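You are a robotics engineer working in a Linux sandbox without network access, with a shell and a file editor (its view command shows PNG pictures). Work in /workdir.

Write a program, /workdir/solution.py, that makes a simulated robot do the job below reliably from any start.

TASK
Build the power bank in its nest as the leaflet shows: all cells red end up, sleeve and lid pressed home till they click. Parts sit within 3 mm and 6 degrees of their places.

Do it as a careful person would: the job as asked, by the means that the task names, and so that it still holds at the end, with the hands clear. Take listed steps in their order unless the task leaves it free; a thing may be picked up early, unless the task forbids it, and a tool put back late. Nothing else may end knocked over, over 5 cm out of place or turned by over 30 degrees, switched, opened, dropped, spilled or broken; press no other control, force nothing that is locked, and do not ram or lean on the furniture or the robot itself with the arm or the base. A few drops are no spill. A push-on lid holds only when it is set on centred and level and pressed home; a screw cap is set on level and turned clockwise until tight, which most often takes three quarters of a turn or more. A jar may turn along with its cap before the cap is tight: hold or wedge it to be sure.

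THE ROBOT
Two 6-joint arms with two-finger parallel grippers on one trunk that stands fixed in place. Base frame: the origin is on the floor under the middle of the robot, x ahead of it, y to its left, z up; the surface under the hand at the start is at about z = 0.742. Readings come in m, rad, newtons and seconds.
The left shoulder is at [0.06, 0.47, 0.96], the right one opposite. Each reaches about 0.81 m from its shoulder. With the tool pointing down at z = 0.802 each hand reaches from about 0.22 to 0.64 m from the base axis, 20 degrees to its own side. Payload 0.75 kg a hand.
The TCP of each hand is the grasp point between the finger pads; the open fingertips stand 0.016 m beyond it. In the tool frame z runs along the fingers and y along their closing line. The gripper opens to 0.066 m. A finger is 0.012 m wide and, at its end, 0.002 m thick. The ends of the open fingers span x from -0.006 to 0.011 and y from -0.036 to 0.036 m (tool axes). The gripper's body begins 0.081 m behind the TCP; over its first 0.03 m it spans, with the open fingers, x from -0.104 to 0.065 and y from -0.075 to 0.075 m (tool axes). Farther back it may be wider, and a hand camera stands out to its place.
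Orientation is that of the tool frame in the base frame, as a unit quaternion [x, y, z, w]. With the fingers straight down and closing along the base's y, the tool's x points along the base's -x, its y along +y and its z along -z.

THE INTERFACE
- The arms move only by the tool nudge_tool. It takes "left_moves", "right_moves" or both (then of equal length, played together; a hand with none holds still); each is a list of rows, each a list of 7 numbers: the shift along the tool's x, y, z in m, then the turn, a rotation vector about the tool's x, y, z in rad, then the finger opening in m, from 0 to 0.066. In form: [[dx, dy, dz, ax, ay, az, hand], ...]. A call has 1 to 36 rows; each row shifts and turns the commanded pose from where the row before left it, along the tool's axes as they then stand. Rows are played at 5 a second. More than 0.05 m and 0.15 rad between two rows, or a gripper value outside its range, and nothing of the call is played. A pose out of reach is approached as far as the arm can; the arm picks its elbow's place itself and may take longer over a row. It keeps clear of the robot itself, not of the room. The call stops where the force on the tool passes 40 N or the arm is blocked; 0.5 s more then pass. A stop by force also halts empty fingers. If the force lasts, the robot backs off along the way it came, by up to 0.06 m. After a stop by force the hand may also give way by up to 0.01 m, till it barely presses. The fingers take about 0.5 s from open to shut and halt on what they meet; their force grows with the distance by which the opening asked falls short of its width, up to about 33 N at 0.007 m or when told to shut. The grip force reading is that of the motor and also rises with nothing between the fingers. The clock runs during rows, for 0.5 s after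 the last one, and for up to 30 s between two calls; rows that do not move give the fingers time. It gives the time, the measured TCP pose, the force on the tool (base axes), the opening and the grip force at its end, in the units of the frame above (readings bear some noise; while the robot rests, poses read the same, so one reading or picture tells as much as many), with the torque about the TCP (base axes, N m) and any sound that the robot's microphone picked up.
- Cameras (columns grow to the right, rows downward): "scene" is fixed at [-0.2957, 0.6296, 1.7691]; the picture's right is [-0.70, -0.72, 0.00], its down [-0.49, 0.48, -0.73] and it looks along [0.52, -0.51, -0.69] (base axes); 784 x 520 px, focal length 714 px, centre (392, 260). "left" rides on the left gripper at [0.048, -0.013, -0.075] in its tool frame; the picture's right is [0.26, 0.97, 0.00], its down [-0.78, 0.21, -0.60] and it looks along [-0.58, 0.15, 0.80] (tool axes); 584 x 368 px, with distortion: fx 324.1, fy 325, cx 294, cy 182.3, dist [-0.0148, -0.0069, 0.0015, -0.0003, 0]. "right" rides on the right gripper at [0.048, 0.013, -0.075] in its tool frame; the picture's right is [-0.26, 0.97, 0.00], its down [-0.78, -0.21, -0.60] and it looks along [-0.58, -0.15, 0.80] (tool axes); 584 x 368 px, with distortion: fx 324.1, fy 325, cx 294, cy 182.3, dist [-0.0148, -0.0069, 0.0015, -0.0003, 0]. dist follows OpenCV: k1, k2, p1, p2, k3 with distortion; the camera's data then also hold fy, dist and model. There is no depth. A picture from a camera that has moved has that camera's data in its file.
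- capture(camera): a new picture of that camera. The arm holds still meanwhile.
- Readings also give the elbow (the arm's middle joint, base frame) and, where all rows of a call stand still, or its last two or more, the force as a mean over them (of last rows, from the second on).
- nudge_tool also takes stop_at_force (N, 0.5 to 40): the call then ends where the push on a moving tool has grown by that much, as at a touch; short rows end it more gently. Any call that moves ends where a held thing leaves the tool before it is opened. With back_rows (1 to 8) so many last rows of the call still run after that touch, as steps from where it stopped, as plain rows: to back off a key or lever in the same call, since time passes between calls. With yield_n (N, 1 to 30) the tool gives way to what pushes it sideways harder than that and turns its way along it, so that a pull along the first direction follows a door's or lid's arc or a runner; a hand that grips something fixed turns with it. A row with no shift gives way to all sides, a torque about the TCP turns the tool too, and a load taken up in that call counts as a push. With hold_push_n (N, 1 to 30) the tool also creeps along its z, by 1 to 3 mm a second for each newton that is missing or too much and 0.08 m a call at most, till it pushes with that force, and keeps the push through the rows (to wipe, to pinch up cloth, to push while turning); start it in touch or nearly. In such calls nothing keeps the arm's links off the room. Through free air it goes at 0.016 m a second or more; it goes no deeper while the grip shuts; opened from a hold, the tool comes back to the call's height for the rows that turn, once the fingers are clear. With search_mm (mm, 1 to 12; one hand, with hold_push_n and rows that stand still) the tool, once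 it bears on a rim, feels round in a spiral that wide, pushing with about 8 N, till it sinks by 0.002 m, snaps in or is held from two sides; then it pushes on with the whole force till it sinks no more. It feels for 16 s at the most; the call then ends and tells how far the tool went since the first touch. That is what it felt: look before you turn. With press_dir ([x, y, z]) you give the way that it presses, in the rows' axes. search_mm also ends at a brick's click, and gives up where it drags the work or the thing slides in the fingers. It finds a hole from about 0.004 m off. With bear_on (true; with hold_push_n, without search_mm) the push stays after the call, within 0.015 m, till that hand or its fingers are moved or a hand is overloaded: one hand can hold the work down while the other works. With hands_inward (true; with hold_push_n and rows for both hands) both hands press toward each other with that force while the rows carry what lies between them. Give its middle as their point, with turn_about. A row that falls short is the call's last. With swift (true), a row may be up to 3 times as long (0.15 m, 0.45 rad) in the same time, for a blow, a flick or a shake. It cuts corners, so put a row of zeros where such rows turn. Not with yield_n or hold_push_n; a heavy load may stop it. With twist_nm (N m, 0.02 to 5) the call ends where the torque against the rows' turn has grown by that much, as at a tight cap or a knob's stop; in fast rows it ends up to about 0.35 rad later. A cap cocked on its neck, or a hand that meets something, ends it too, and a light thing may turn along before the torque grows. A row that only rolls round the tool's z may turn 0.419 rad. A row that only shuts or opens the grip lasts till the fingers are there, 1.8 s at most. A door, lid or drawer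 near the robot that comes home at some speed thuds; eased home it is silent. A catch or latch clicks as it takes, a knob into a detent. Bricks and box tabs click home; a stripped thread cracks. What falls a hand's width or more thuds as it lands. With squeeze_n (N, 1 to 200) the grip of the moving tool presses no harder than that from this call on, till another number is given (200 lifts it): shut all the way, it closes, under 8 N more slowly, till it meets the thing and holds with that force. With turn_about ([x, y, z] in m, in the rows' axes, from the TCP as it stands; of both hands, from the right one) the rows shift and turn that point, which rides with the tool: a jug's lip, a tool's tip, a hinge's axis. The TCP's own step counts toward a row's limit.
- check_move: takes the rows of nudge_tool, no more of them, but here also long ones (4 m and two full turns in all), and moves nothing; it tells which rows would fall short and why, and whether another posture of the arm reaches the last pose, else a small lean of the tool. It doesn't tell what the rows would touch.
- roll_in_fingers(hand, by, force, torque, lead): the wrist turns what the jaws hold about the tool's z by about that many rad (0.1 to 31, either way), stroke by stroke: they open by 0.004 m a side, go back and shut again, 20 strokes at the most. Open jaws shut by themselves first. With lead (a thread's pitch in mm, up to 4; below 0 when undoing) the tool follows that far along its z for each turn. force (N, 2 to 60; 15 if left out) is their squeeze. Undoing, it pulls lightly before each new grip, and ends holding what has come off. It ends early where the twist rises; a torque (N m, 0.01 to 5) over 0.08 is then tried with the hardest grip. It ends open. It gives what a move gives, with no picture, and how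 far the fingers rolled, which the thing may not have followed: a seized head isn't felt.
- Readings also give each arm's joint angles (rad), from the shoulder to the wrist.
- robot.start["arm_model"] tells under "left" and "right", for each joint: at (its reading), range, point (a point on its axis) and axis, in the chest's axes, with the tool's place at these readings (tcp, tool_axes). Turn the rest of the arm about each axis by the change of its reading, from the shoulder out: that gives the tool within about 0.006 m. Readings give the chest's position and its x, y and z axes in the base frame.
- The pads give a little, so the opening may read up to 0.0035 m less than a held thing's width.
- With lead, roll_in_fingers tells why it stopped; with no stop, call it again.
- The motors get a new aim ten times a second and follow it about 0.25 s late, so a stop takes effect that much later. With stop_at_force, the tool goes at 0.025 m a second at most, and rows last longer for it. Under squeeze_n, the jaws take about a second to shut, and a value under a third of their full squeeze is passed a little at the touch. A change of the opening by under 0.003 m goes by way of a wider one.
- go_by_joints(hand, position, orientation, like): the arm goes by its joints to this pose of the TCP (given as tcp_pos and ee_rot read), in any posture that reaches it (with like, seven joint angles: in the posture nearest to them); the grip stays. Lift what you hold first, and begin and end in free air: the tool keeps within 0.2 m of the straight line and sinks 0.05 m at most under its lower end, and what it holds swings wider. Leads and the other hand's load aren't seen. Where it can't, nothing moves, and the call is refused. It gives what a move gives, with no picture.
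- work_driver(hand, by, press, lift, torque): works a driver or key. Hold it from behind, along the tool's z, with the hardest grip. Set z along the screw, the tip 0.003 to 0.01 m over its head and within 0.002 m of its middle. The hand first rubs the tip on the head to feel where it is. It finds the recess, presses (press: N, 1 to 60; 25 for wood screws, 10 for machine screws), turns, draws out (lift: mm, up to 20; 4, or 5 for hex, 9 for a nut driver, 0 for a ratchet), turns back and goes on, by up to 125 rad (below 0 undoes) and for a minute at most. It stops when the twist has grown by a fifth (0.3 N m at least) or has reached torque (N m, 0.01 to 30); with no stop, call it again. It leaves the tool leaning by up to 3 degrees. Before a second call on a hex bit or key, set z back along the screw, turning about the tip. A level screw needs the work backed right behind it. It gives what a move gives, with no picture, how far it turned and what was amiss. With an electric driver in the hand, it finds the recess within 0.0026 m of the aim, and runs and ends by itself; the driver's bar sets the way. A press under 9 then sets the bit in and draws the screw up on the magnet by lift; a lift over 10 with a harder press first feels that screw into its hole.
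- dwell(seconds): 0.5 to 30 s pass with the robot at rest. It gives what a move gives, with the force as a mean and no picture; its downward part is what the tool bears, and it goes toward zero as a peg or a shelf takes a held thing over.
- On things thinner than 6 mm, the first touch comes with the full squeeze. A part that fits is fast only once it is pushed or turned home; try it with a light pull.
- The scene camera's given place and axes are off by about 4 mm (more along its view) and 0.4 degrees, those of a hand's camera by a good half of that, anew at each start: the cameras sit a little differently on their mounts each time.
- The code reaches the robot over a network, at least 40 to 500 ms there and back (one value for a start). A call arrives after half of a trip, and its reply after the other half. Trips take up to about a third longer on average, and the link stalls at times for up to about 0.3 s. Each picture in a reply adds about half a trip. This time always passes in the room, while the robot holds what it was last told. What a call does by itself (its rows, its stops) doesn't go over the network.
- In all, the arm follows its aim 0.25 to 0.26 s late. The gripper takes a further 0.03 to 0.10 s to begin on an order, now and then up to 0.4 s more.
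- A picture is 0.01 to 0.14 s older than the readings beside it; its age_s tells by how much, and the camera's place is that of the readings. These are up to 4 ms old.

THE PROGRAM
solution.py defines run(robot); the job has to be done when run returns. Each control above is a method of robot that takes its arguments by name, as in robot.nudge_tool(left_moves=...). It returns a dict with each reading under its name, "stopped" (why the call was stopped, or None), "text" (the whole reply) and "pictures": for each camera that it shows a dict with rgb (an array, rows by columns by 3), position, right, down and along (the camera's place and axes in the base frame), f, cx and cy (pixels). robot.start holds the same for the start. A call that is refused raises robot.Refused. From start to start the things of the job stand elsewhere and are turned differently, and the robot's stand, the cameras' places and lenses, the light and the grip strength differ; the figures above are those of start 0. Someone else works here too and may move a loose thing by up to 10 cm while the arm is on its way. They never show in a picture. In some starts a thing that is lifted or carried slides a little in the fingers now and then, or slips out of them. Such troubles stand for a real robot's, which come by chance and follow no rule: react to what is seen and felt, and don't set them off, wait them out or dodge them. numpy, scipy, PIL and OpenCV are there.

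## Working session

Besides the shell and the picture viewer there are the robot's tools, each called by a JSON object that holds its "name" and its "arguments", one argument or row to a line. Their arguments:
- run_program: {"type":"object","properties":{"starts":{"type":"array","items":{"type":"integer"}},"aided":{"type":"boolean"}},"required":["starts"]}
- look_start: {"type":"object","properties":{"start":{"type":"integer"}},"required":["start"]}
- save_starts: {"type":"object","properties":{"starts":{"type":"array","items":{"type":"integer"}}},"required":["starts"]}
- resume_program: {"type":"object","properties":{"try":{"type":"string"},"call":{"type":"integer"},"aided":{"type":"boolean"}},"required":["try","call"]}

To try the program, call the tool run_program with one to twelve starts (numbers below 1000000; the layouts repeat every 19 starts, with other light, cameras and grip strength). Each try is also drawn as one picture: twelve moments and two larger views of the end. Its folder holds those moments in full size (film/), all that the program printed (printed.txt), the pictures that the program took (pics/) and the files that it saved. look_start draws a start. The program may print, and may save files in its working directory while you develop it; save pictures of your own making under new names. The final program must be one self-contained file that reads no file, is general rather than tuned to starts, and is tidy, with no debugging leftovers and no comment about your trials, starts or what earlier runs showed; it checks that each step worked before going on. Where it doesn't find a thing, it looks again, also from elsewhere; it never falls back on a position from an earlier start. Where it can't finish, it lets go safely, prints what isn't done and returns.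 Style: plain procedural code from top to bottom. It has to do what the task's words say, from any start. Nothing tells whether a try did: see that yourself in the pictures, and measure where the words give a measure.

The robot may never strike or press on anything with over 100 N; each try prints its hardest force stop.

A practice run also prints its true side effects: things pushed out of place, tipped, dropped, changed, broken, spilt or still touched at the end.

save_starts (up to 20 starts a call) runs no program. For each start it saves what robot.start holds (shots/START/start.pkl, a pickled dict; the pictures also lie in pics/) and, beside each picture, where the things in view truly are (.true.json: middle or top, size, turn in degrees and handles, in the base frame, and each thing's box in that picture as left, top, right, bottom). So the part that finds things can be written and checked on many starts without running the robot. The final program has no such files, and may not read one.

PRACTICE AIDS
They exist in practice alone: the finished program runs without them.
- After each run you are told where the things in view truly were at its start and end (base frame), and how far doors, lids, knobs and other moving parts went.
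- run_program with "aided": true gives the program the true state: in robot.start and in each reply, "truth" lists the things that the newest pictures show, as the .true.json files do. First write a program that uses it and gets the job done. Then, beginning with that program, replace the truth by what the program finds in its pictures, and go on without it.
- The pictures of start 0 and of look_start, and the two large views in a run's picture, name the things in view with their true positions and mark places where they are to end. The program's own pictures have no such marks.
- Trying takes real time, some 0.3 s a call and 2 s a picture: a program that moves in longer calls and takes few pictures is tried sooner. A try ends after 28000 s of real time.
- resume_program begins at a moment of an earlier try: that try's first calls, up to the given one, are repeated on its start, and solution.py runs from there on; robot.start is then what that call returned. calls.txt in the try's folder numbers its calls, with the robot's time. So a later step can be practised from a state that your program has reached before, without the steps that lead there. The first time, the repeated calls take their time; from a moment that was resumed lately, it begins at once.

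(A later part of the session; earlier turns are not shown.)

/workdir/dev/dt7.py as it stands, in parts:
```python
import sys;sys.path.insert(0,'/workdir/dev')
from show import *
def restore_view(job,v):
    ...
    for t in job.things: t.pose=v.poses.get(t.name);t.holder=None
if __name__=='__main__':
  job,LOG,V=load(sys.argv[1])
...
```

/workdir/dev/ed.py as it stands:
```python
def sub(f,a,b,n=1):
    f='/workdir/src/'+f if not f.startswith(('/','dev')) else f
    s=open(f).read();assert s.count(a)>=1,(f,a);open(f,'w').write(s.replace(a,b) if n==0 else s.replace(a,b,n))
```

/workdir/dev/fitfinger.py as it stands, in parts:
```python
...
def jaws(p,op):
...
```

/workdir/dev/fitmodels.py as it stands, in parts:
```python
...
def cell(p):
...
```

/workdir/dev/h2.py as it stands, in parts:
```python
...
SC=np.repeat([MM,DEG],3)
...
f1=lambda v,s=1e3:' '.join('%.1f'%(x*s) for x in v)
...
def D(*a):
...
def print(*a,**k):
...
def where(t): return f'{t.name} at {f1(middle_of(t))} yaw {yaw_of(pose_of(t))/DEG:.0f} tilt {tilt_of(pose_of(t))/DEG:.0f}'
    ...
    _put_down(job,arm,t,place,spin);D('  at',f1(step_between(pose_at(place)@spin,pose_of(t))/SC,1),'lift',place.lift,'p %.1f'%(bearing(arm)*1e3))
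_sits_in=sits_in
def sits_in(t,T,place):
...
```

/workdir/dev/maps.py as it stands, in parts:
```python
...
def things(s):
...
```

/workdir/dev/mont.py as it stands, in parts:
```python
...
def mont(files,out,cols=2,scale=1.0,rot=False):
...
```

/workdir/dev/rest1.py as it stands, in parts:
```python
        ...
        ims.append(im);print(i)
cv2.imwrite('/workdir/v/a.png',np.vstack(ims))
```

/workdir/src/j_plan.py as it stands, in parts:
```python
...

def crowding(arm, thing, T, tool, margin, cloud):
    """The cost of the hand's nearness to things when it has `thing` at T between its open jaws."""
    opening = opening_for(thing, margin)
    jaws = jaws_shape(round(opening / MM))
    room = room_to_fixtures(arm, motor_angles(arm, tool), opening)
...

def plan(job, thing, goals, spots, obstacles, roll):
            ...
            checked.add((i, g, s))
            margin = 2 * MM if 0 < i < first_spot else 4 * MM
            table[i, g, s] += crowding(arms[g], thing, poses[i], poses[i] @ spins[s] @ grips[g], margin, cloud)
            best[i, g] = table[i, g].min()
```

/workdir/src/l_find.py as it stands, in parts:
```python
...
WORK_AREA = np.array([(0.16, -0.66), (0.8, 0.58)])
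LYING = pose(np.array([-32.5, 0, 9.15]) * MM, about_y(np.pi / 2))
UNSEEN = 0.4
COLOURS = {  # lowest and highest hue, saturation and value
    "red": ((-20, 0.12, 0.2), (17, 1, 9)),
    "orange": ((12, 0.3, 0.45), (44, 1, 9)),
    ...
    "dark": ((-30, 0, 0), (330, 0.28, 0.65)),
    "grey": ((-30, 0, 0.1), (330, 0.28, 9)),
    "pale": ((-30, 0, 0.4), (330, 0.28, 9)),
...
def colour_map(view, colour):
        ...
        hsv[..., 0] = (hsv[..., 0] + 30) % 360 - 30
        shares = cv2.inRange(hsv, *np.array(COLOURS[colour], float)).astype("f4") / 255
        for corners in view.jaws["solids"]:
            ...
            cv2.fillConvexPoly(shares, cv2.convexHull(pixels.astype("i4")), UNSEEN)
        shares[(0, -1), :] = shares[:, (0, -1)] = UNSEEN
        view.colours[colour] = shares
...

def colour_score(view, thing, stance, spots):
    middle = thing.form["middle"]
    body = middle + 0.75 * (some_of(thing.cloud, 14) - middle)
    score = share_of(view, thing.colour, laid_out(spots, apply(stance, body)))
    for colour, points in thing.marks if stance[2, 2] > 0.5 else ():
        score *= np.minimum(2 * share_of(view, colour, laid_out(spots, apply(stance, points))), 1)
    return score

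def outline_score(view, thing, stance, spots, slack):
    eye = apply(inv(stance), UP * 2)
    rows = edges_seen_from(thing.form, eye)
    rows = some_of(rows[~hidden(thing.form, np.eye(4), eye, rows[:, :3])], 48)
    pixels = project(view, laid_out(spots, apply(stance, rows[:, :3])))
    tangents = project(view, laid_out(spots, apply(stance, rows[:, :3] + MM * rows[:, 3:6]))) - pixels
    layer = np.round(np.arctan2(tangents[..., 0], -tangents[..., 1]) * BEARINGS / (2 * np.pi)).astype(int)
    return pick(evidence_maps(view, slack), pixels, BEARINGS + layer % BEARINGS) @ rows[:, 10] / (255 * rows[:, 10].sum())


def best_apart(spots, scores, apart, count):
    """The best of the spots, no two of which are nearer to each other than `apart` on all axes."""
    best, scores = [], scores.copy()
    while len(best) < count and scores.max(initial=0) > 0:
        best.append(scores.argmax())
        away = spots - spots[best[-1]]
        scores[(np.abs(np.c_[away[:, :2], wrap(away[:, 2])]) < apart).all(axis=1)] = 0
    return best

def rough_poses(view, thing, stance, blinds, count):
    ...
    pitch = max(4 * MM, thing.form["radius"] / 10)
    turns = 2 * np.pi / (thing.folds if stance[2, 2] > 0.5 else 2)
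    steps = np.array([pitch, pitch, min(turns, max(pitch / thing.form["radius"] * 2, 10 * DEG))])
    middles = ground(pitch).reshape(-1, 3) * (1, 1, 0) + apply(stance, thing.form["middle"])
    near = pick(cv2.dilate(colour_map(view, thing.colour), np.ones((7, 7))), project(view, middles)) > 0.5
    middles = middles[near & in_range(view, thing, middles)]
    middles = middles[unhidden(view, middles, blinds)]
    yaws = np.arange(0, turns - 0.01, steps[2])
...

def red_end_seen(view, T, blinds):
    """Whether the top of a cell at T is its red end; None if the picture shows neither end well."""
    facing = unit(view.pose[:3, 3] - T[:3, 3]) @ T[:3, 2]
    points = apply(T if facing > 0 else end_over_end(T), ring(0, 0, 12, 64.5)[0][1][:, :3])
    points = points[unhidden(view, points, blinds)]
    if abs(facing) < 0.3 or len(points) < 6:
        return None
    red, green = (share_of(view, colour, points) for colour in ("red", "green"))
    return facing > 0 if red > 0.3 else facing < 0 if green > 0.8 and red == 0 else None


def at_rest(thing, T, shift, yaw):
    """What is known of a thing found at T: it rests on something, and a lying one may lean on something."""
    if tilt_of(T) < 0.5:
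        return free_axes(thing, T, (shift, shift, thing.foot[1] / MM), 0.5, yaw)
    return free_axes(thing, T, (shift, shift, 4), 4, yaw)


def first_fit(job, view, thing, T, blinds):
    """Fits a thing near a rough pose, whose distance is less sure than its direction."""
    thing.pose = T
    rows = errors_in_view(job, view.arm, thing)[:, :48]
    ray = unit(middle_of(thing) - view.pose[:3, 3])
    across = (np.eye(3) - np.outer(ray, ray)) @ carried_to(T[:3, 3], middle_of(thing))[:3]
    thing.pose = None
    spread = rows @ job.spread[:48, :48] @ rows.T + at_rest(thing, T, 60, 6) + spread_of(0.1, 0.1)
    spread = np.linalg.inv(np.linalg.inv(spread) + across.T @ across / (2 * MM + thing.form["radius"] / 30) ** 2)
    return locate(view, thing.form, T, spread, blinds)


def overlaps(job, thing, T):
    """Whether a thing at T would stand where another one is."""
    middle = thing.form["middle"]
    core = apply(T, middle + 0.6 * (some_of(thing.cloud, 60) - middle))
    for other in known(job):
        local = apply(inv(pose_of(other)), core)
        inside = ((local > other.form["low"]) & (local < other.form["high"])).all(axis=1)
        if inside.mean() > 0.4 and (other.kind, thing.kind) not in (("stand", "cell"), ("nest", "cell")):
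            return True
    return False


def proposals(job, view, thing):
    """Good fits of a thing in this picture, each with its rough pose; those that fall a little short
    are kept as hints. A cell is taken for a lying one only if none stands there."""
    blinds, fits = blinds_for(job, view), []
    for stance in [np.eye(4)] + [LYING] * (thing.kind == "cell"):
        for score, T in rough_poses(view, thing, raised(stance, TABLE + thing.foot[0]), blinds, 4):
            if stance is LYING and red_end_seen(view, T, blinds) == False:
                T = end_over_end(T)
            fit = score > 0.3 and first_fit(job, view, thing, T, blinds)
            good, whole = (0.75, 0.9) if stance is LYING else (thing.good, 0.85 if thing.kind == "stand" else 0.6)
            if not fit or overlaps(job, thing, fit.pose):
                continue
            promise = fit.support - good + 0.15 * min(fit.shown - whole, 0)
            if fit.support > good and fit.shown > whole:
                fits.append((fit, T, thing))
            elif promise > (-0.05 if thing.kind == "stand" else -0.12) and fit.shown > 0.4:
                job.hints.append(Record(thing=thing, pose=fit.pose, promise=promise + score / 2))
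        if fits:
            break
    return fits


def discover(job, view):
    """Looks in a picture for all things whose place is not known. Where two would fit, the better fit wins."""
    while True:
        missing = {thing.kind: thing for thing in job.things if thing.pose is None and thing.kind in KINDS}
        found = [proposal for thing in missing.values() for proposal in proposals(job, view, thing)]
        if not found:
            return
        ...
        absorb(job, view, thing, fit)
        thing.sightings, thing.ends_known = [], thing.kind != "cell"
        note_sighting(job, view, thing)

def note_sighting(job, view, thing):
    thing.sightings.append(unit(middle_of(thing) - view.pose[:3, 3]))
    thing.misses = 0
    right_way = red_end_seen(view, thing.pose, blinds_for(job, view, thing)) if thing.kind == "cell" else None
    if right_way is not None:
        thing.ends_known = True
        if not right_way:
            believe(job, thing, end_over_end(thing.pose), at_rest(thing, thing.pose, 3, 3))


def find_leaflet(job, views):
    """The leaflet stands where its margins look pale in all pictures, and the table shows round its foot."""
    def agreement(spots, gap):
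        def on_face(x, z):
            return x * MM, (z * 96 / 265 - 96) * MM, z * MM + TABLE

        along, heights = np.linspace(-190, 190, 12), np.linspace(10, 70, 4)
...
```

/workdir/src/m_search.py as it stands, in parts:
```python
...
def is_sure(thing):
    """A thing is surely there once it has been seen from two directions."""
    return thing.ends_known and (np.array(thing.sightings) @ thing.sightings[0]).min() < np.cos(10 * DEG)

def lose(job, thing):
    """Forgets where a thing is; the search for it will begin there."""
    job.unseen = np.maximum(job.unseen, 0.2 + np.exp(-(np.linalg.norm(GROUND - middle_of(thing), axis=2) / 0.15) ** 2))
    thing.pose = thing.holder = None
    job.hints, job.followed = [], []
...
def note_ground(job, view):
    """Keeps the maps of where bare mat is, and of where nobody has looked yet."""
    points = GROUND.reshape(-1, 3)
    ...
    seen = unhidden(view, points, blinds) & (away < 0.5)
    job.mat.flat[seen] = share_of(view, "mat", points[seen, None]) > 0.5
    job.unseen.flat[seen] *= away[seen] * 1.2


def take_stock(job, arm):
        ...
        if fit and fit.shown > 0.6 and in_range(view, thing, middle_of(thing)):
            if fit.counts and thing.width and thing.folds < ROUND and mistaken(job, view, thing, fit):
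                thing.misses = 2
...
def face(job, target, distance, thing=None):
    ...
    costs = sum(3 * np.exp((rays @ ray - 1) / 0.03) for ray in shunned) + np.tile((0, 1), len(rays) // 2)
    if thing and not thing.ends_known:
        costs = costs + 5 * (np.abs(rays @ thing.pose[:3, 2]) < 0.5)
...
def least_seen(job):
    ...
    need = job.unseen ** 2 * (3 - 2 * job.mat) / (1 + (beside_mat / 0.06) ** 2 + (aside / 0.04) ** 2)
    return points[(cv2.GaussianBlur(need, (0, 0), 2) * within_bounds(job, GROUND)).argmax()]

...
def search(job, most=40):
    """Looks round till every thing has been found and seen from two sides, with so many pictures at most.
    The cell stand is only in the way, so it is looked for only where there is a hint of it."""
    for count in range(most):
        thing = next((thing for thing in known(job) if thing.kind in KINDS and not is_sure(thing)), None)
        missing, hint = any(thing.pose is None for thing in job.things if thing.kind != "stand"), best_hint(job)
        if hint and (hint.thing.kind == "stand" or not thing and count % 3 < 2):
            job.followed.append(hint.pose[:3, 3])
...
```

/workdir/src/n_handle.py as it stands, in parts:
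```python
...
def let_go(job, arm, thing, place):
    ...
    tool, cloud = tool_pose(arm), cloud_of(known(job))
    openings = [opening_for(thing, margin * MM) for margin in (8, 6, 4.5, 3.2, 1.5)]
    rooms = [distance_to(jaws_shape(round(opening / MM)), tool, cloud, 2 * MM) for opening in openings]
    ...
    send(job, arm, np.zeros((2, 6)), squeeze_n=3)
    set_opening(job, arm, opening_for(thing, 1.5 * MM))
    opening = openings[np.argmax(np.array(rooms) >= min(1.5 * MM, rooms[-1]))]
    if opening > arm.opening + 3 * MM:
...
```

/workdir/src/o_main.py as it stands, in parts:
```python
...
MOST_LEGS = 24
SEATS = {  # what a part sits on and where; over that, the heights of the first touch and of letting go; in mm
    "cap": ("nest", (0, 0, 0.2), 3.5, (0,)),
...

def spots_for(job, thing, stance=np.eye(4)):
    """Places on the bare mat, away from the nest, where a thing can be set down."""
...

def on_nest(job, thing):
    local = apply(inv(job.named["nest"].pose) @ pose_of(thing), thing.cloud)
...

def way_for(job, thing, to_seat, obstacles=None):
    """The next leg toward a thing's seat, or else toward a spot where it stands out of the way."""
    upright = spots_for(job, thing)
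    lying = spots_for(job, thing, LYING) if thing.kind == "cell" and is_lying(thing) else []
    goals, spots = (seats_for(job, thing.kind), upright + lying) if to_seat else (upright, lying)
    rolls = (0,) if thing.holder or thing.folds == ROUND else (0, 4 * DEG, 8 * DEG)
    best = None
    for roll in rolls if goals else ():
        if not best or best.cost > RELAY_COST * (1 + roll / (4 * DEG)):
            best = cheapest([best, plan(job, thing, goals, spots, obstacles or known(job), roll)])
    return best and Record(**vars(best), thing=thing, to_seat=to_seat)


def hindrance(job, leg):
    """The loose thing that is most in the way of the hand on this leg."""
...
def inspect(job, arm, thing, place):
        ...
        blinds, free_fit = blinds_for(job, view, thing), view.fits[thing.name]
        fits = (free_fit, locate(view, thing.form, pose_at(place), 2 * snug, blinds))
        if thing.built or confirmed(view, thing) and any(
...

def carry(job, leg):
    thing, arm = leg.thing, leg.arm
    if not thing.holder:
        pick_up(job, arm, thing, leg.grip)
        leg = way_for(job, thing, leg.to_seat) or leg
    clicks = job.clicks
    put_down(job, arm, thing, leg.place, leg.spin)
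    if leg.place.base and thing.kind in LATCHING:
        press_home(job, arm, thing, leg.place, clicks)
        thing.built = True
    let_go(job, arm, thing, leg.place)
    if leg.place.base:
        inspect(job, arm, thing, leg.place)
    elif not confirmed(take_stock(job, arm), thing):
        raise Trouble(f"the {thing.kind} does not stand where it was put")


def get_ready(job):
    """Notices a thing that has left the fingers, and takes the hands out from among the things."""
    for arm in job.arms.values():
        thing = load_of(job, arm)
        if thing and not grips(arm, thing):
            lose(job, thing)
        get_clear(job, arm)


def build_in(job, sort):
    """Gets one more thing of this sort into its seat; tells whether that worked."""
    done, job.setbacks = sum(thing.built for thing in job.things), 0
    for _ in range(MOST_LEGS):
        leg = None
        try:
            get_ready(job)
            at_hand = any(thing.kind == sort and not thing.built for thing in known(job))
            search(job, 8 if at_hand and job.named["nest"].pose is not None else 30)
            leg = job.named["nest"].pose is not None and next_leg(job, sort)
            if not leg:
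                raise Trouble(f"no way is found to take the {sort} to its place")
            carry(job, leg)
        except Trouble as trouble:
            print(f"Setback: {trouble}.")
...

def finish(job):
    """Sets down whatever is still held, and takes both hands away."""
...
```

```bash
cd /workdir; cat > /tmp/e2.py <<'EOF'
import sys;sys.path.insert(0,'/workdir/dev')
from ed import sub
def between(f,a,b,new):
    f='/workdir/src/'+f;s=open(f).read();i=s.index(a);k=s.index(b,i) if b else len(s);open(f,'w').write(s[:i]+new+s[k:])
sub('l_find.py','LYING = pose(np.array([-32.5, 0, 9.15]) * MM, about_y(np.pi / 2))','LYING = resting(KINDS["cell"].form, about_y(np.pi / 2))')
between('l_find.py','def outline_score','def best_apart','''def outline_score(view, thing, stance, spots, slack):
    """How well the picture bears out the edges that show from above; for a fallen thing, from the camera's side."""
    toward = view.pose[:2, 3] - spots[:, :2]
    quarters = np.round((np.arctan2(toward[:, 1], toward[:, 0]) - spots[:, 2]) / (np.pi / 2)) % 4 * thing.fallen
    scores = np.zeros(len(spots))
    for quarter in np.unique(quarters):
        eye, own = apply(inv(stance), about_z(quarter * np.pi / 2) @ (0.5 * thing.fallen, 0, 2)), quarters == quarter
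        rows = edges_seen_from(thing.form, eye)
        rows = some_of(rows[~hidden(thing.form, np.eye(4), eye, rows[:, :3])], 48)
        pixels = project(view, laid_out(spots[own], apply(stance, rows[:, :3])))
        tangents = project(view, laid_out(spots[own], apply(stance, rows[:, :3] + MM * rows[:, 3:6]))) - pixels
        layer = np.round(np.arctan2(tangents[..., 0], -tangents[..., 1]) * BEARINGS / (2 * np.pi)).astype(int)
        evidence = pick(evidence_maps(view, slack), pixels, BEARINGS + layer % BEARINGS)
        scores[own] = evidence @ rows[:, 10] / (255 * rows[:, 10].sum())
    return scores


''')
sub('l_find.py','''    turns = 2 * np.pi / (thing.folds if stance[2, 2] > 0.5 else 2)
''','''    turns = 2 * np.pi / (thing.folds if abs(stance[2, 2]) > 0.99 else 1 if thing.fallen else 2)
''')
between('l_find.py','def red_end_seen','def first_fit','''def red_end_seen(view, T, blinds):
    """Whether the top of a cell at T is its red end; None if the picture shows neither end well."""
    for is_top, end in ((True, T), (False, end_over_end(T))):
        points = apply(end, ring(0, 0, 12, 64.5)[0][1][:, :3])
        facing = unit(view.pose[:3, 3] - points.mean(axis=0)) @ end[:3, 2]
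        points = points[unhidden(view, points, blinds)]
        if facing > 0.38 and len(points) >= 6:
            red, green = (share_of(view, colour, points) for colour in ("red", "green"))
            return is_top if red > 0.3 else not is_top if green > 0.8 and red == 0 else None
    return None


def at_rest(thing, T, shift, yaw):
    """What is known of a thing found at T: it rests on something, and one that is not upright may lean."""
    height, tilt = (7, 8) if thing.fallen else (4, 4) if tilt_of(T) > 0.5 else (thing.foot[1] / MM, 0.5)
    return free_axes(thing, T, (shift, shift, height), tilt, yaw)


def stances_of(job, thing):
    """The poses over the ground in which to look for a thing, in groups that are tried one after the
    other. A thing that fell may lie any way up, lean on something, or lie on top of something."""
    if not thing.fallen:
        return [[raised(stance, TABLE + thing.foot[0])] for stance in [np.eye(4)] + [LYING] * (thing.kind == "cell")]
    tops = [apply(other.pose, UP * other.height)[2] for other in job.things if other.built]
    floors = np.unique(np.round(np.r_[0, 13 * MM, np.array(tops[-7:]) - TABLE] / (13 * MM))) * 13 * MM + TABLE + 2 * MM
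    eighths = range(-7 if thing.folds == 1 else 0, 9)
    turns = [(0, k) for k in eighths] + [(k, 0) for k in eighths if k % 8 and thing.folds < ROUND]
    return [[raised(resting(thing.form, turn(np.array([x, y, 0]) * np.pi / 8)), floor)
             for x, y in turns for floor in (floors if (x + y) % 4 == 0 else floors[:1])]]


''')
between('l_find.py','def overlaps','def discover','''def overlaps(job, thing, T):
    """Whether a thing at T would stand where another one is. One that fell may be in or on a built one."""
    middle = thing.form["middle"]
    core = apply(T, middle + 0.6 * (some_of(thing.cloud, 60) - middle))
    for other in known(job):
        local = apply(inv(pose_of(other)), core)
        inside = ((local > other.form["low"]) & (local < other.form["high"])).all(axis=1)
        holds = (other.kind, thing.kind) in (("stand", "cell"), ("nest", "cell"))
        if inside.mean() > 0.4 and not holds and not (thing.fallen and other.built and other.colour != thing.colour):
            return True
    return False


def floats(job, thing, T):
    """Whether a thing at T would hang in the air."""
    return (lowest_of([(thing.form, T)]) > TABLE + 25 * MM
            and distance_to(thing.form, T, cloud_of(known(job))) > 10 * MM)


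def proposals(job, view, thing):
    """Good fits of a thing in this picture, each with its rough pose; those that fall a little short are kept as hints."""
    blinds, fits = blinds_for(job, view), []
    for stances in stances_of(job, thing):
        rough = [(score, T) for stance in stances for score, T in rough_poses(view, thing, stance, blinds, 4)
                 if score > 0.3 and not floats(job, thing, T) and not (thing.fallen and overlaps(job, thing, T))]
        for score, T in sorted(rough, key=lambda option: -option[0])[:16]:
            good, whole = thing.good, 0.85 if thing.kind == "stand" else 0.6
            if thing.kind == "cell" and tilt_of(T) > 0.5:
                good, whole, T = 0.75, 0.9, end_over_end(T) if red_end_seen(view, T, blinds) == False else T
            fit = first_fit(job, view, thing, T, blinds)
            if not fit or overlaps(job, thing, fit.pose):
                continue
            promise = fit.support - good + 0.15 * min(fit.shown - whole, 0)
            if fit.support > good and fit.shown > whole:
                fits.append((fit, T, thing))
            elif promise > (-0.05 if thing.kind == "stand" else -0.12) and fit.shown > 0.4:
                job.hints.append(Record(thing=thing, pose=fit.pose, promise=promise + score / 2))
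        if fits:
            break
    return sorted(fits, key=lambda proposal: -proposal[0].evidence)[:1 if thing.fallen else None]


''')
sub('l_find.py','''thing.sightings, thing.ends_known = [], thing.kind != "cell"''','''thing.sightings, thing.ends_seen = [], int(thing.kind != "cell")''')
between('l_find.py','def note_sighting','def find_leaflet','''def note_sighting(job, view, thing):
    """For a cell, each picture that shows one of its ends votes on which way round it is."""
    thing.sightings.append(unit(middle_of(thing) - view.pose[:3, 3]))
    thing.misses = 0
    right_way = red_end_seen(view, thing.pose, blinds_for(job, view, thing)) if thing.kind == "cell" else None
    thing.ends_seen += {True: 1, False: -1, None: 0}[right_way]
    if thing.ends_seen < 0:
        turn_ends(job, thing)


def turn_ends(job, cell):
    believe(job, cell, end_over_end(cell.pose), free_axes(cell, cell.pose, 3, 4, 4))
    cell.ends_seen = 1


''')
sub('m_search.py','return thing.ends_known and','return thing.ends_seen > 0 and')
sub('m_search.py','if thing and not thing.ends_known:','if thing and not thing.ends_seen:')
sub('m_search.py','''    job.unseen = np.maximum(job.unseen, 0.2 + np.exp(-(np.linalg.norm(GROUND - middle_of(thing), axis=2) / 0.15) ** 2))
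''','''    near = np.exp(-(np.linalg.norm((GROUND - middle_of(thing))[..., :2], axis=2) / 0.12) ** 2)
    job.unseen = np.maximum(job.unseen * (0.25 if thing.fallen or is_sure(thing) else 1), 0.1 + near)
''')
sub('m_search.py','if fit.counts and thing.width and thing.folds < ROUND and mistaken(job, view, thing, fit):','if fit.counts and thing.width and thing.folds < ROUND and not is_lying(thing) and mistaken(job, view, thing, fit):')
sub('m_search.py','''    """Keeps the maps of where bare mat is, and of where nobody has looked yet."""''','''    """Keeps the maps of where bare mat is, and of where nobody has looked yet or something new lies."""''')
sub('m_search.py','''    job.mat.flat[seen] = share_of(view, "mat", points[seen, None]) > 0.5
    job.unseen.flat[seen] *= away[seen] * 1.2
''','''    bare = share_of(view, "mat", points[seen, None]) > 0.5
    job.unseen.flat[seen] = np.where(job.mat.flat[seen] & ~bare, 0.5, job.unseen.flat[seen] * away[seen] * 1.2)
    job.mat.flat[seen] = bare
''')
sub('m_search.py','''    return points[(cv2.GaussianBlur(need, (0, 0), 2) * within_bounds(job, GROUND)).argmax()]''','''    inside = within_bounds(job, GROUND)
    return points[(cv2.GaussianBlur(need * inside, (0, 0), 2) * inside).argmax()]''')
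sub('m_search.py','''    for count in range(most):
''','''    for count in range(most):
        for thing in job.things:
            thing.fallen |= count == 14 and thing.pose is None and thing.width > 0
''')
sub('m_search.py','''    The cell stand is only in the way, so it is looked for only where there is a hint of it."""''','''    A part that stays missing is taken to have fallen. The cell stand is only in the way, so it is looked
    for only where there is a hint of it."""''')
# plan: crowding by opening
sub('j_plan.py','''def crowding(arm, thing, T, tool, margin, cloud):
    """The cost of the hand's nearness to things when it has `thing` at T between its open jaws."""
    opening = opening_for(thing, margin)
''','''def crowding(arm, thing, T, tool, opening, cloud):
    """The cost of the hand's nearness to other things while it handles `thing` at T."""
''')
sub('j_plan.py','''            margin = 2 * MM if 0 < i < first_spot else 4 * MM
''','''            opening = opening_for(thing, 2 * MM if 0 < i < first_spot else 4 * MM)
''')
sub('j_plan.py','@ grips[g], margin, cloud)','@ grips[g], opening, cloud)')
sub('n_handle.py','for margin in (8, 6, 4.5, 3.2, 1.5)]','for margin in (8 if place.base else 30, 6, 4.5, 3.2, 1.5)]')
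sub('n_handle.py','''    set_opening(job, arm, opening_for(thing, 1.5 * MM))
''','''    set_opening(job, arm, openings[-1])
''')
open('/workdir/src/n_handle.py','a').write('''

def slide(job, thing, shift):
    """Drags a thing a little way with the shut fingertips, pressing lightly on its top; gives the arm."""
    points = apply(thing.pose, thing.cloud) - middle_of(thing)
    top = thing.cloud[np.argmax(points[:, 2] - np.linalg.norm(points[:, :2], axis=1))]
    turns = [about_z(heading * DEG) @ about_y(np.pi - slant * DEG)
             for heading in range(0, 360, 20) for slant in range(-30, 31, 15)]
    tools = np.array([pose(apply(thing.pose, top) - R @ TIP, R) for R in turns])
    cloud = cloud_of(other for other in known(job) if other is not thing)
    options = [(cost + crowding(arm, thing, thing.pose, raised(tool, 3 * MM), 0, cloud), arm, tool)
               for arm in job.arms.values()
               for cost, tool in zip(posture_cost(arm, tools) + posture_cost(arm, raised(tools, HOVER)), tools)
               if np.isfinite(cost)]
    cost, arm, tool = min(options, key=lambda option: option[0], default=(np.inf, None, None))
    if not np.isfinite(cost):
        raise Trouble(f"the fingers cannot get at the {thing.kind}")
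    arm.opening = WIDE_OPEN
    travel(job, arm, raised(tool, HOVER))
    check_table(job, arm, thing)
    arm.opening = 0
    come_down_to(job, arm, raised(pose(apply(thing.pose, top) - tool[:3, :3] @ TIP, tool[:3, :3]), 18 * MM))
    lower(job, arm, lambda: apply(thing.pose, top) - apply(tool_pose(arm), TIP), -12 * MM, np.inf)
    shift_aim(job, arm, shift, stride=3 * MM)
    slacken(job, arm)
    rise(job, arm, HOVER)
    set_opening(job, arm, WIDE_OPEN)
    return arm
''')
between('o_main.py','def spots_for','def on_nest','''def seat_under(job, thing):
    """The free seat that a part is in or right over, if there is one."""
    seats = seats_for(job, thing.kind) if job.named[SEATS[thing.kind][0]].pose is not None else []
    return min((place for place in seats if size(miss_of_place(thing, place)[:2]) < 12 * MM),
               key=lambda place: size(miss_of_place(thing, place)[:2]), default=None)


def spots_for(job, thing, R=np.eye(3), count=12, drop=0.0, cost=0.0):
    """Places on the bare mat, away from the nest, where a thing that is turned by R can be set down or dropped."""
    free, stance = np.uint8(job.mat), resting(thing.form, R)
    others = cloud_of(other for other in known(job) if other is not thing)
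    cells = np.round((others[:, :2] - GROUND[0, 0, :2]) / PITCH).astype(int)
    free[tuple(cells[((cells >= 0) & (cells < free.shape)).all(axis=1)].T)] = 0
    radius = np.linalg.norm(apply(stance, thing.form["corners"])[:, :2], axis=1).max()
    radius = thing.form["radius"] + 10 * MM if drop else radius
    room = cv2.distanceTransform(np.pad(free, 1), cv2.DIST_L2, 5)[1:-1, 1:-1].ravel() * PITCH - radius
    points = GROUND.reshape(-1, 3)
    away = np.linalg.norm(points - job.named["nest"].pose[:3, 3], axis=1)
    costs = 3 * np.maximum(1 - room / (45 * MM), 0) + 3 * np.maximum(1 - (away - radius) / 0.14, 0)
    scores = (room > 14 * MM) * (away > radius + 75 * MM) * (away < 0.42) / (1 + costs + 5 * np.abs(points[:, 1]))
    yaws = np.arange(0, 360 / (thing.folds if R[2, 2] == 1 else 1), 30) * DEG
    return [site(None, level(points[k], yaw) @ stance, drop, drop, cost + costs[k])
            for k in best_apart(points * (1, 1, 0), scores, 50 * MM, count) for yaw in yaws]


def tip_overs(job, thing):
    """Places where a part that has fallen over is let go leaning, so that it falls upright."""
    axis, half = ((1, 0, 0), thing.width / 2) if on_its_side(thing) else ((0, 1, 0), thing.form["high"][0])
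    steepest = np.array(axis) * np.arctan2(half, thing.height / 2)
    return [place for rank, (share, drop) in enumerate(TIP_OVERS) for side in (SIDES if thing.folds == 1 else (1,))
            for place in spots_for(job, thing, turn(side * share * steepest), 4, drop * MM, 2 + 2 * rank)]


''')
between('o_main.py','def way_for','    best = None','''def way_for(job, thing, to_seat, obstacles=None):
    """The next leg toward a thing's seat, or else toward a spot where it stands upright and out of the way."""
    upright, lying = spots_for(job, thing), []
    if is_lying(thing) and thing.kind == "cell":
        lying = spots_for(job, thing, LYING[:3, :3])
    elif is_lying(thing):
        to_seat, upright = False, upright + tip_overs(job, thing)
        angles = (90, -90) if thing.height > 5 * MM else (180,)
        lying = [place for angle in angles for place in spots_for(job, thing, about_y(angle * DEG), 6)]
    goals, spots = (seats_for(job, thing.kind), upright + lying) if to_seat else (upright, lying)
    if width_of(thing) > WIDE_OPEN - 6 * MM:
        return None
    rolls = (0,) if thing.holder or thing.folds == ROUND or is_lying(thing) else (0, 4 * DEG, 8 * DEG)
''')
sub('o_main.py','''SEATS = {''','''TIP_OVERS = ((0.55, 2), (0.72, 2), (0.72, 15), (0.82, 28), (0.85, 42))  # share of the steepest lean, and drop in mm
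SEATS = {''')
sub('o_main.py','''        fits = (free_fit, locate(''','''        if thing.kind == "cell" and confirmed(view, thing) and red_end_seen(view, thing.pose, blinds) == False:
            turn_ends(job, thing)
            raise Trouble("the cell is the wrong way up")
        fits = (free_fit, locate(''')
between('o_main.py','def carry','def finish','''def carry(job, leg):
    thing, arm = leg.thing, leg.arm
    if not thing.holder:
        pick_up(job, arm, thing, leg.grip)
        leg = way_for(job, thing, leg.to_seat) or leg
    latches, clicks = leg.place.base and thing.kind in LATCHING, job.clicks
    try:
        put_down(job, arm, thing, leg.place, leg.spin)
        if latches:
            press_home(job, arm, thing, leg.place, clicks)
    except Trouble:
        if not (latches and job.clicks > clicks and seat_under(job, thing) and grips(arm, thing)):
            raise
    thing.built = bool(latches)
    let_go(job, arm, thing, leg.place)
    if leg.place.base:
        inspect(job, arm, thing, leg.place)
    elif leg.place.lift:
        lose(job, thing)
    elif not confirmed(take_stock(job, arm), thing):
        raise Trouble(f"the {thing.kind} does not stand where it was put")


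def settle(job, sort, clicked):
    """Sees to a part that has come to lie in its seat, or has caught on its rim; tells whether there is one."""
    for thing in loose_things(job):
        place = thing.kind == sort and not is_lying(thing) and seat_under(job, thing)
        if place and sits_in(thing, thing.pose, place) and (clicked or sort not in LATCHING):
            arm = face(job, middle_of(thing) + thing.form["middle"][2] * UP, 0.17 + thing.form["radius"], thing)
        elif place and sort == "green":
            way = miss_of_place(thing, place) + 15 * MM * thing.pose[:3, 2]
            arm = slide(job, thing, unit(way * (1, 1, 0)) * (size(miss_of_place(thing, place)[:2]) + 5 * MM))
            doubt(job, place.base, spread_of((1, 1, 0.1), (0.1, 0.1, 1)))
            believe_on(job, thing, place.base, place.offset, spread_of(2.5, (3, 3, 2)))
        else:
            continue
        if arm:
            inspect(job, arm, thing, place)
            return True
    return False


def work_loose(job, sort):
    """Where no way is found for a part, it is first looked at anew, and then drawn away from what is next to it."""
    for thing in [thing for thing in loose_things(job) if thing.kind == sort][:1]:
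        if job.setbacks % 2:
            others = cloud_of(other for other in known(job) if other is not thing)
            away = middle_of(thing) - others[np.linalg.norm(others - middle_of(thing), axis=1).argmin()]
            slide(job, thing, about_z(job.dice.normal(0, 0.1 * job.setbacks)) @ unit(away * (1, 1, 0)) * 40 * MM)
            thing.fallen = True
            lose(job, thing)
        else:
            unsettle(job, thing)


def get_ready(job):
    """Notices a thing that has left the fingers, and takes the hands out from among the things."""
    for arm in job.arms.values():
        thing = load_of(job, arm)
        if thing and not grips(arm, thing):
            thing.fallen, place = True, seat_under(job, thing)
            if place:
                believe_on(job, thing, place.base, raised(place.offset, 3 * MM), free_axes(thing, pose_at(place), 2, 3, 2))
                unsettle(job, thing)
            else:
                lose(job, thing)
        get_clear(job, arm)


def build_in(job, sort):
    """Gets one more thing of this sort into its seat; tells whether that worked."""
    done, clicks, stuck, job.setbacks = sum(thing.built for thing in job.things), job.clicks, 0, 0
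    for _ in range(MOST_LEGS):
        leg = None
        try:
            get_ready(job)
            at_hand = any(thing.kind == sort and not thing.built for thing in known(job))
            search(job, 8 if at_hand and job.named["nest"].pose is not None else 30)
            if job.named["nest"].pose is None:
                return False
            if job.setbacks % 4 == 3 or not settle(job, sort, job.clicks > clicks):
                leg = next_leg(job, sort)
                stuck = 0 if leg else stuck + 1
                if not leg:
                    work_loose(job, sort)
                    raise Trouble(f"no way is found to take the {sort} to its place")
                carry(job, leg)
        except Trouble as trouble:
            print(f"Setback: {trouble}.")
            job.setbacks += 1
            for thing in loose_things(job):
                if thing is leg.thing if leg else thing.kind == sort and seat_under(job, thing):
                    unsettle(job, thing)
        if sum(thing.built for thing in job.things) > done:
            return True
        if stuck > 5:
            break
    return False


''')
sub('dev/h2.py','''_sits_in=sits_in''','''_slide=slide
def slide(job,t,shift):
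    D('== slide',where(t),f1(shift));SUM.append('slide');return _slide(job,t,shift)
_afs=allow_for_swing
def allow_for_swing(job,v,t):
    b=t.pose;_afs(job,v,t)
    if t.pose is not b: D('  SWUNG',f1(step_between(b,t.pose)/SC,1))
_track=track
def track(job,v,t,bl):
    f=_track(job,v,t,bl)
    if t.holder and t.slot and f and VIEWS: VIEWS[-1].poses[t.name]=pose_of(t);VIEWS[-1].fits[t.name]=(f.support,f.shown);D(f'    load {f.support:.2f}/{f.shown:.1f}',f.counts)
    return f
_sits_in=sits_in''')
EOF
python /tmp/e2.py; dev/mk.sh dev/h2.py; grep -n "ends_known" src/*.py dev/h2.py dev/mc.py
cat > dev/dt9.py <<'EOF'
import sys;sys.path.insert(0,'/workdir/dev')
from dt7 import *
def fresh(job):
    for t in job.things:
        vars(t).update(vars(KINDS.get(t.kind) or kind(leaflet_shape(),'pale')));t.fallen=getattr(t,'fallen',False)
def test(job,V,i,name,verbose=False):
    v=V[i];restore_view(job,v);th=job.named[name];th.pose=None;th.fallen=True;job.hints=[];t0=time.time()
    b=th.built;th.built=False
    for t in job.things: t.built=t.built and t.pose is not None
    ps=proposals(job,v,th);dt=time.time()-t0
    s=' '.join(f'{(apply(f.pose,th.form["middle"])*1e3).round()} up {f.pose[2,:3].round(2)} sup {f.support:.2f} sh {f.shown:.1f} ev {f.evidence:.0f}' for f,T,_ in ps)
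    print(i,name,'%.1fs'%dt,s or 'hints '+' '.join(f'{(apply(h.pose,th.form["middle"])*1e3).round()} {h.promise:.2f}' for h in job.hints[:2]))
    return ps
if __name__=='__main__':
    job,LOG,V=load(sys.argv[1]);fresh(job);ims=[]
    for i in eval(sys.argv[2]):
        for f,T,th in test(job,V,i,sys.argv[3]):
            im=overlay(V[i],[(th.form,f.pose)],px=200);cv2.putText(im,str(i),(3,14),0,.5,(0,255,255));ims.append(im)
    if ims: mont(ims[:12],'/workdir/v/a.png',6)
EOF
python dev/dt9.py 029_start0 "range(96,106)" red; python dev/dt9.py 029_start5 "range(119,131)" lid
```

```text
96 red 3.9s hints [ 424. -177.  776.] 0.15 [ 420. -172.  758.] 0.13
97 red 1.6s hints 
98 red 1.1s hints 
99 red 0.4s hints 
100 red 0.9s hints 
101 red 0.5s hints 
102 red 5.1s [ 436. -169.  756.] up [ 0.12 -0.27  0.96] sup 0.92 sh 1.0 ev 189
103 red 0.4s hints 
104 red 4.9s [ 437. -167.  753.] up [ 0.11 -0.26  0.96] sup 0.90 sh 0.9 ev 167
105 red 0.4s hints 
119 lid 8.3s hints [778. 115. 759.] 0.23 [783. 134. 756.] 0.25
120 lid 9.6s [197. 129. 760.] up [0.01 0.98 0.19] sup 0.78 sh 1.0 ev 91
121 lid 10.4s hints [160. -56. 781.] 0.25 [160. -51. 781.] 0.25
122 lid 9.5s [ 188. -160.  769.] up [-0.    0.97  0.23] sup 0.78 sh 1.0 ev 114
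123 lid 9.3s [480. -89. 727.] up [0.15 0.94 0.31] sup 0.81 sh 0.9 ev 72
124 lid 8.4s [475. -20. 777.] up [ 0.13  0.98 -0.18] sup 0.77 sh 1.0 ev 139
125 lid 8.6s [ 765. -255.  764.] up [0.47 0.15 0.87] sup 0.77 sh 1.0 ev 111
126 lid 10.9s [463. -19. 778.] up [-0.89 -0.06 -0.45] sup 0.96 sh 0.7 ev 112
127 lid 9.7s [779. 124. 759.] up [-0.   -0.49  0.87] sup 0.78 sh 1.0 ev 114
128 lid 10.2s [ 466. -133.  768.] up [ 0.02  0.77 -0.64] sup 0.95 sh 1.0 ev 127
129 lid 10.1s hints [688. 393. 770.] 0.23 [752. 376. 768.] 0.22
130 lid 12.6s [ 642. -511.  781.] up [ 0.11 -0.54 -0.84] sup 0.77 sh 1.0 ev 140
```

View /workdir/v/a.png

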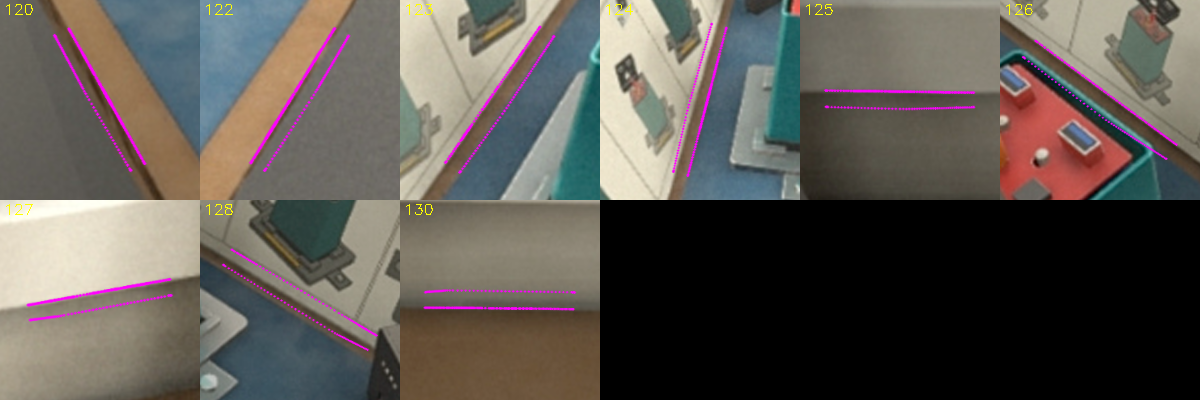

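```bash
cd /workdir; cat > /tmp/e3.py <<'EOF'
import sys;sys.path.insert(0,'/workdir/dev')
from ed import sub
sub('l_find.py','''    for colour, points in thing.marks if stance[2, 2] > 0.5 else ():
''','''    if thing.fallen and thing.folds < ROUND:
        around = rim(0, 0, 2 * thing.form["high"][0] / MM + 24, thing.width / MM + 24, 12, thing.height / MM / 2)
        around = laid_out(spots, apply(stance, some_of(around[0][1][:, :3], 12)))
        score *= np.minimum(2.5 * (1 - share_of(view, thing.colour, around)), 1)
        origins, tips = np.moveaxis(laid_out(spots, apply(stance, np.array([middle, middle + UP]))), 1, 0)
        score *= np.abs((unit(view.pose[:3, 3] - origins) * (tips - origins)).sum(axis=1)) > GRAZING
    for colour, points in thing.marks if stance[2, 2] > 0.5 else ():
''')
sub('l_find.py','''def colour_score(view, thing, stance, spots):
''','''def colour_score(view, thing, stance, spots):
    """The share of a thing that has its colour. A fallen one also has to stand out from what is round
    it, and must not be seen edge on, where any straight line would pass for it."""
''')
sub('l_find.py','UNSEEN = 0.4\n','UNSEEN = 0.4\nGRAZING = 0.3\n')
sub('l_find.py','''    middles = middles[near & in_range(view, thing, middles)]
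''','''    if thing.fallen:
        near &= (middles[:, 0] > 0.19) & (middles[:, 0] < view.arm.fence)
    middles = middles[near & in_range(view, thing, middles)]
''')
sub('m_search.py','if thing and not thing.ends_seen:','if thing and (not thing.ends_seen or is_lying(thing) and thing.folds < ROUND):')
EOF
python /tmp/e3.py; python dev/dt9.py 029_start5 "range(119,150)" lid | cut -c1-110
```

```text
119 lid 12.5s hints [543. 160. 768.] 0.09 [584. 160. 770.] 0.06
120 lid 12.0s [401.  63. 769.] up [ 0.28  0.94 -0.2 ] sup 0.82 sh 0.6 ev 50
121 lid 12.3s hints [ 345. -303.  778.] 0.17 [ 366. -243.  747.] 0.16
122 lid 9.2s hints [458.   0. 759.] 0.44 [453.  -4. 759.] 0.13
123 lid 10.6s [ 430. -198.  782.] up [-0.01 -1.    0.03] sup 0.81 sh 1.0 ev 74
124 lid 9.6s [475.  11. 791.] up [0.98 0.01 0.21] sup 0.82 sh 1.0 ev 109
125 lid 6.7s hints [ 588. -300.  879.] 0.14
126 lid 10.2s [484.  72. 774.] up [ 0.85  0.   -0.53] sup 0.84 sh 0.9 ev 71
127 lid 8.0s hints 
128 lid 8.1s [474. -85. 776.] up [ 0.64  0.   -0.76] sup 0.86 sh 0.7 ev 60
129 lid 3.3s hints 
130 lid 8.1s hints [ 372. -451.  756.] 0.21 [ 372. -451.  756.] 0.20
131 lid 5.4s [200. 278. 771.] up [-0.02 -0.99  0.11] sup 0.78 sh 1.0 ev 114
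132 lid 2.5s hints 
133 lid 8.3s [ 416. -232.  790.] up [-0.24 -0.94  0.23] sup 0.75 sh 0.8 ev 49
134 lid 5.8s hints 
135 lid 9.0s hints [422. 136. 792.] 0.26 [417. 169. 777.] 0.20
136 lid 8.6s hints [ 456. -127.  828.] 0.44 [ 474. -154.  812.] 0.16
137 lid 7.2s [481.  86. 772.] up [ 0.67  0.13 -0.73] sup 0.82 sh 0.8 ev 58
138 lid 6.5s [208. 125. 754.] up [-0.04 -0.86 -0.5 ] sup 0.96 sh 0.6 ev 89
139 lid 3.6s [583. 585. 777.] up [ 0.1   0.8  -0.59] sup 0.90 sh 0.6 ev 58
140 lid 5.7s [480. -42. 745.] up [ 0.06  0.92 -0.4 ] sup 0.80 sh 1.0 ev 155
141 lid 3.4s hints [394. 317. 780.] 0.07 [392. 301. 777.] 0.09
142 lid 6.0s hints [ 374. -657.  787.] 0.21 [ 374. -657.  787.] 0.18
143 lid 6.3s [ 376. -453.  744.] up [-0.06 -0.1  -0.99] sup 0.78 sh 1.0 ev 66
144 lid 6.1s [399. 170. 779.] up [ 0.09  0.98 -0.17] sup 0.81 sh 0.7 ev 51
145 lid 4.2s hints 
146 lid 2.2s hints 
147 lid 6.2s hints [530. 192. 835.] 0.16
148 lid 6.3s [ 430. -222.  772.] up [-0.07 -0.99  0.08] sup 0.76 sh 1.0 ev 71
149 lid 3.5s hints 
```

View /workdir/v/a.png

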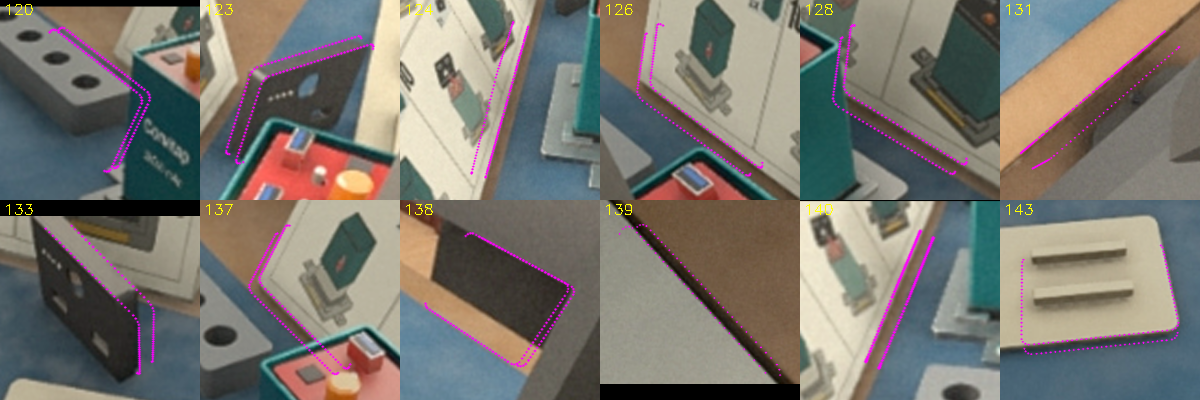

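```bash
cd /workdir; cat > dev/an16.py <<'EOF'
import sys;sys.path.insert(0,'/workdir/dev')
from dt9 import *
from collections import defaultdict
R=defaultdict(list)
for run in sorted(glob.glob('/workdir/runs/02[6-9]_start*'))[::1]:
    try: job,LOG,V=load(os.path.basename(run))
    except Exception as e: continue
    if not hasattr(V[0],'tint') or not hasattr(V[0],'mount'): continue
    fresh(job)
    for v in V[:60:2]:
        restore_view(job,v);hsv=cv2.cvtColor(cv2.GaussianBlur(v.rgb,(0,0),0.6)/(255*v.tint),cv2.COLOR_RGB2HSV)
        m=colour_map(v,'mat')==1
        px=project(v,apply(v.tool,cloud_on(v.jaws)));fv=np.median(pick(hsv[...,2],px[in_picture(v,px)]))
        if m.sum()<3000: continue
        mv=np.median(hsv[...,2][m])
        for n in ('lid','cap','cage','stand','nest'):
            t=job.named[n];f=v.fits.get(n)
            if t.pose is None or not f or f[0]<.6 or f[1]<.9 or n in v.held: continue
            P=apply(t.pose,t.form['middle']+.8*(t.cloud-t.form['middle']));px=project(v,P);val=pick(hsv[...,2],px);sat=pick(hsv[...,1],px)
            a=np.percentile(val,[50,75]);R[n].append((*a,*(a/mv),*(a/fv),np.median(sat)))
        R['mat'].append((mv,fv,mv/fv))
for n,r in R.items():
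    print(n,len(r));print(np.percentile(np.array(r),[1,10,50,90,99],axis=0))
EOF
python dev/an16.py
```

```text
mat 164
[[0.31 0.13 1.83]
 [0.39 0.15 2.07]
 [0.48 0.19 2.54]
 [0.6  0.25 3.01]
 [0.69 0.32 3.4 ]]
cage 14
[[0.17 0.5  0.38 1.1  0.89 2.74 0.04]
 [0.27 0.53 0.51 1.18 1.14 2.81 0.04]
 [0.41 0.6  0.8  1.28 1.97 3.27 0.05]
 [0.5  0.82 1.   1.38 2.59 3.4  0.07]
 [0.53 0.87 1.04 1.49 2.77 3.51 0.07]]
lid 9
[[0.22 0.23 0.5  0.51 1.44 1.51 0.05]
 [0.28 0.3  0.56 0.59 1.48 1.52 0.06]
 [0.33 0.34 0.67 0.69 1.74 1.8  0.07]
 [0.45 0.47 0.76 0.78 1.9  1.96 0.09]
 [0.47 0.48 0.78 0.82 1.91 1.97 0.09]]
nest 9
[[0.54 0.58 1.14 1.17 3.14 3.22 0.07]
 [0.6  0.62 1.15 1.23 3.16 3.23 0.07]
 [0.72 0.73 1.36 1.46 3.52 3.59 0.11]
 [0.79 0.87 1.52 1.69 4.65 5.39 0.13]
 [0.83 0.92 1.72 1.88 4.88 5.5  0.13]]
cap 10
[[0.26 0.28 0.54 0.58 1.51 1.61 0.05]
 [0.29 0.31 0.55 0.59 1.52 1.62 0.06]
 [0.31 0.33 0.66 0.71 1.71 1.83 0.07]
 [0.51 0.56 0.85 0.93 2.12 2.28 0.13]
 [0.57 0.62 1.31 1.44 2.87 3.15 0.36]]
stand 1
[[0.46 0.52 1.   1.13 2.83 3.2  0.15]
 [0.46 0.52 1.   1.13 2.83 3.2  0.15]
 [0.46 0.52 1.   1.13 2.83 3.2  0.15]
 [0.46 0.52 1.   1.13 2.83 3.2  0.15]
 [0.46 0.52 1.   1.13 2.83 3.2  0.15]]
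```

```bash
cd /workdir; cat > /tmp/e4.py <<'EOF'
import sys;sys.path.insert(0,'/workdir/dev')
from ed import sub
def between(f,a,b,new):
    f='/workdir/src/'+f;s=open(f).read();i=s.index(a);k=s.index(b,i) if b else len(s);open(f,'w').write(s[:i]+new+s[k:])
sub('l_find.py','''COLOURS = {  # lowest and highest hue, saturation and value
''','''COLOURS = {  # lowest and highest hue, saturation and value; black's value is told in that of the fingers
''')
sub('l_find.py','''    "grey": (''','''    "black": ((-30, 0, 0), (330, 0.25, 2.3)),
    "grey": (''')
between('l_find.py','        shares = cv2.inRange','        shares[(0, -1), :]','''        fingers = np.zeros(hsv.shape[:2], "u1")
        for corners in view.jaws["solids"]:
            pixels = project(view, apply(view.pose @ inv(view.arm.mount), corners[corners[:, 2] > -60 * MM]))
            cv2.fillConvexPoly(fingers, cv2.convexHull(pixels.astype("i4")), 1)
        if colour == "black":
            hsv[..., 2] /= np.median(hsv[fingers > 0, 2])
        shares = np.where(fingers, UNSEEN, cv2.inRange(hsv, *np.array(COLOURS[colour], float)) / 255).astype("f4")
''')
sub('l_find.py','''def colour_score(''','''def colour_of(thing):
    return "black" if thing.fallen and thing.colour == "dark" else thing.colour


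def colour_score(''')
sub('l_find.py','share_of(view, thing.colour,','share_of(view, colour_of(thing),',0)
sub('l_find.py','colour_map(view, thing.colour)','colour_map(view, colour_of(thing))')
sub('l_find.py','''def proposals(job''','''def best_way_up(job, view, thing, T, blinds):
    """Fits a fallen thing near T, and turned over in each way that keeps its outline; gives the best fit and its start."""
    middle, fit = pose(UP * thing.height / 2), first_fit(job, view, thing, T, blinds)
    if not fit or fit.support < thing.good - 0.2:
        return fit, T
    starts = [fit.pose @ middle @ pose(R=turn(np.pi * axis)) @ inv(middle)
              for axis in np.r_[np.zeros((1, 3)), np.eye(3)][:4 if thing.folds == 1 else 2]]
    fits = [(first_fit(job, view, thing, start, blinds), start) for start in starts]
    return max([(fit, start) for fit, start in fits
                if fit and colour_score(view, thing, fit.pose, np.zeros((1, 3))) > 0.65 and not floats(job, thing, fit.pose)],
               key=lambda option: option[0].evidence, default=(None, T))


def proposals(job''')
sub('l_find.py','''            fit = first_fit(job, view, thing, T, blinds)
            if not fit or overlaps''','''            if thing.fallen and thing.kind != "cell":
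                fit, T = best_way_up(job, view, thing, T, blinds)
            else:
                fit = first_fit(job, view, thing, T, blinds)
            if not fit or overlaps''')
EOF
python /tmp/e4.py; python dev/dt9.py 029_start5 "range(119,150)" lid | cut -c1-110
```

```text
119 lid 4.7s hints [594. 163. 836.] 0.14
120 lid 5.4s hints 
121 lid 4.0s hints 
122 lid 4.8s hints 
123 lid 5.9s [ 427. -173.  794.] up [-0.04 -1.   -0.03] sup 0.87 sh 1.0 ev 86
124 lid 5.5s hints [ 446. -155.  791.] 0.27 [ 455. -217.  760.] 0.23
125 lid 1.7s hints 
126 lid 4.7s hints 
127 lid 4.5s hints [520. 185. 832.] 0.13
128 lid 5.2s hints [ 424. -229.  792.] 0.11
129 lid 1.6s hints 
130 lid 2.8s hints 
131 lid 3.8s hints 
132 lid 0.6s hints 
133 lid 5.3s hints [ 453. -230.  752.] 0.14
134 lid 1.6s hints 
135 lid 5.9s hints 
136 lid 3.9s [ 467. -128.  834.] up [ 0.17  0.87 -0.46] sup 0.81 sh 0.8 ev 74
137 lid 6.7s [ 418. -223.  791.] up [0.12 0.98 0.18] sup 0.82 sh 0.6 ev 40
138 lid 7.5s [208. 125. 754.] up [ 0.06  0.79 -0.61] sup 0.92 sh 0.7 ev 86
139 lid 0.9s hints 
140 lid 6.6s hints [534. 159. 764.] 0.32 [537. 158. 763.] 0.29
141 lid 2.7s hints 
142 lid 0.8s hints 
143 lid 4.4s hints [ 519. -308.  857.] 0.07 [ 553. -304.  845.] 0.07
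144 lid 4.8s hints 
145 lid 4.4s hints 
146 lid 2.1s hints 
147 lid 7.1s hints [188.  74. 783.] 0.11
148 lid 7.9s [ 431. -220.  771.] up [-0.    1.    0.02] sup 0.89 sh 1.0 ev 93
149 lid 1.0s hints 
```

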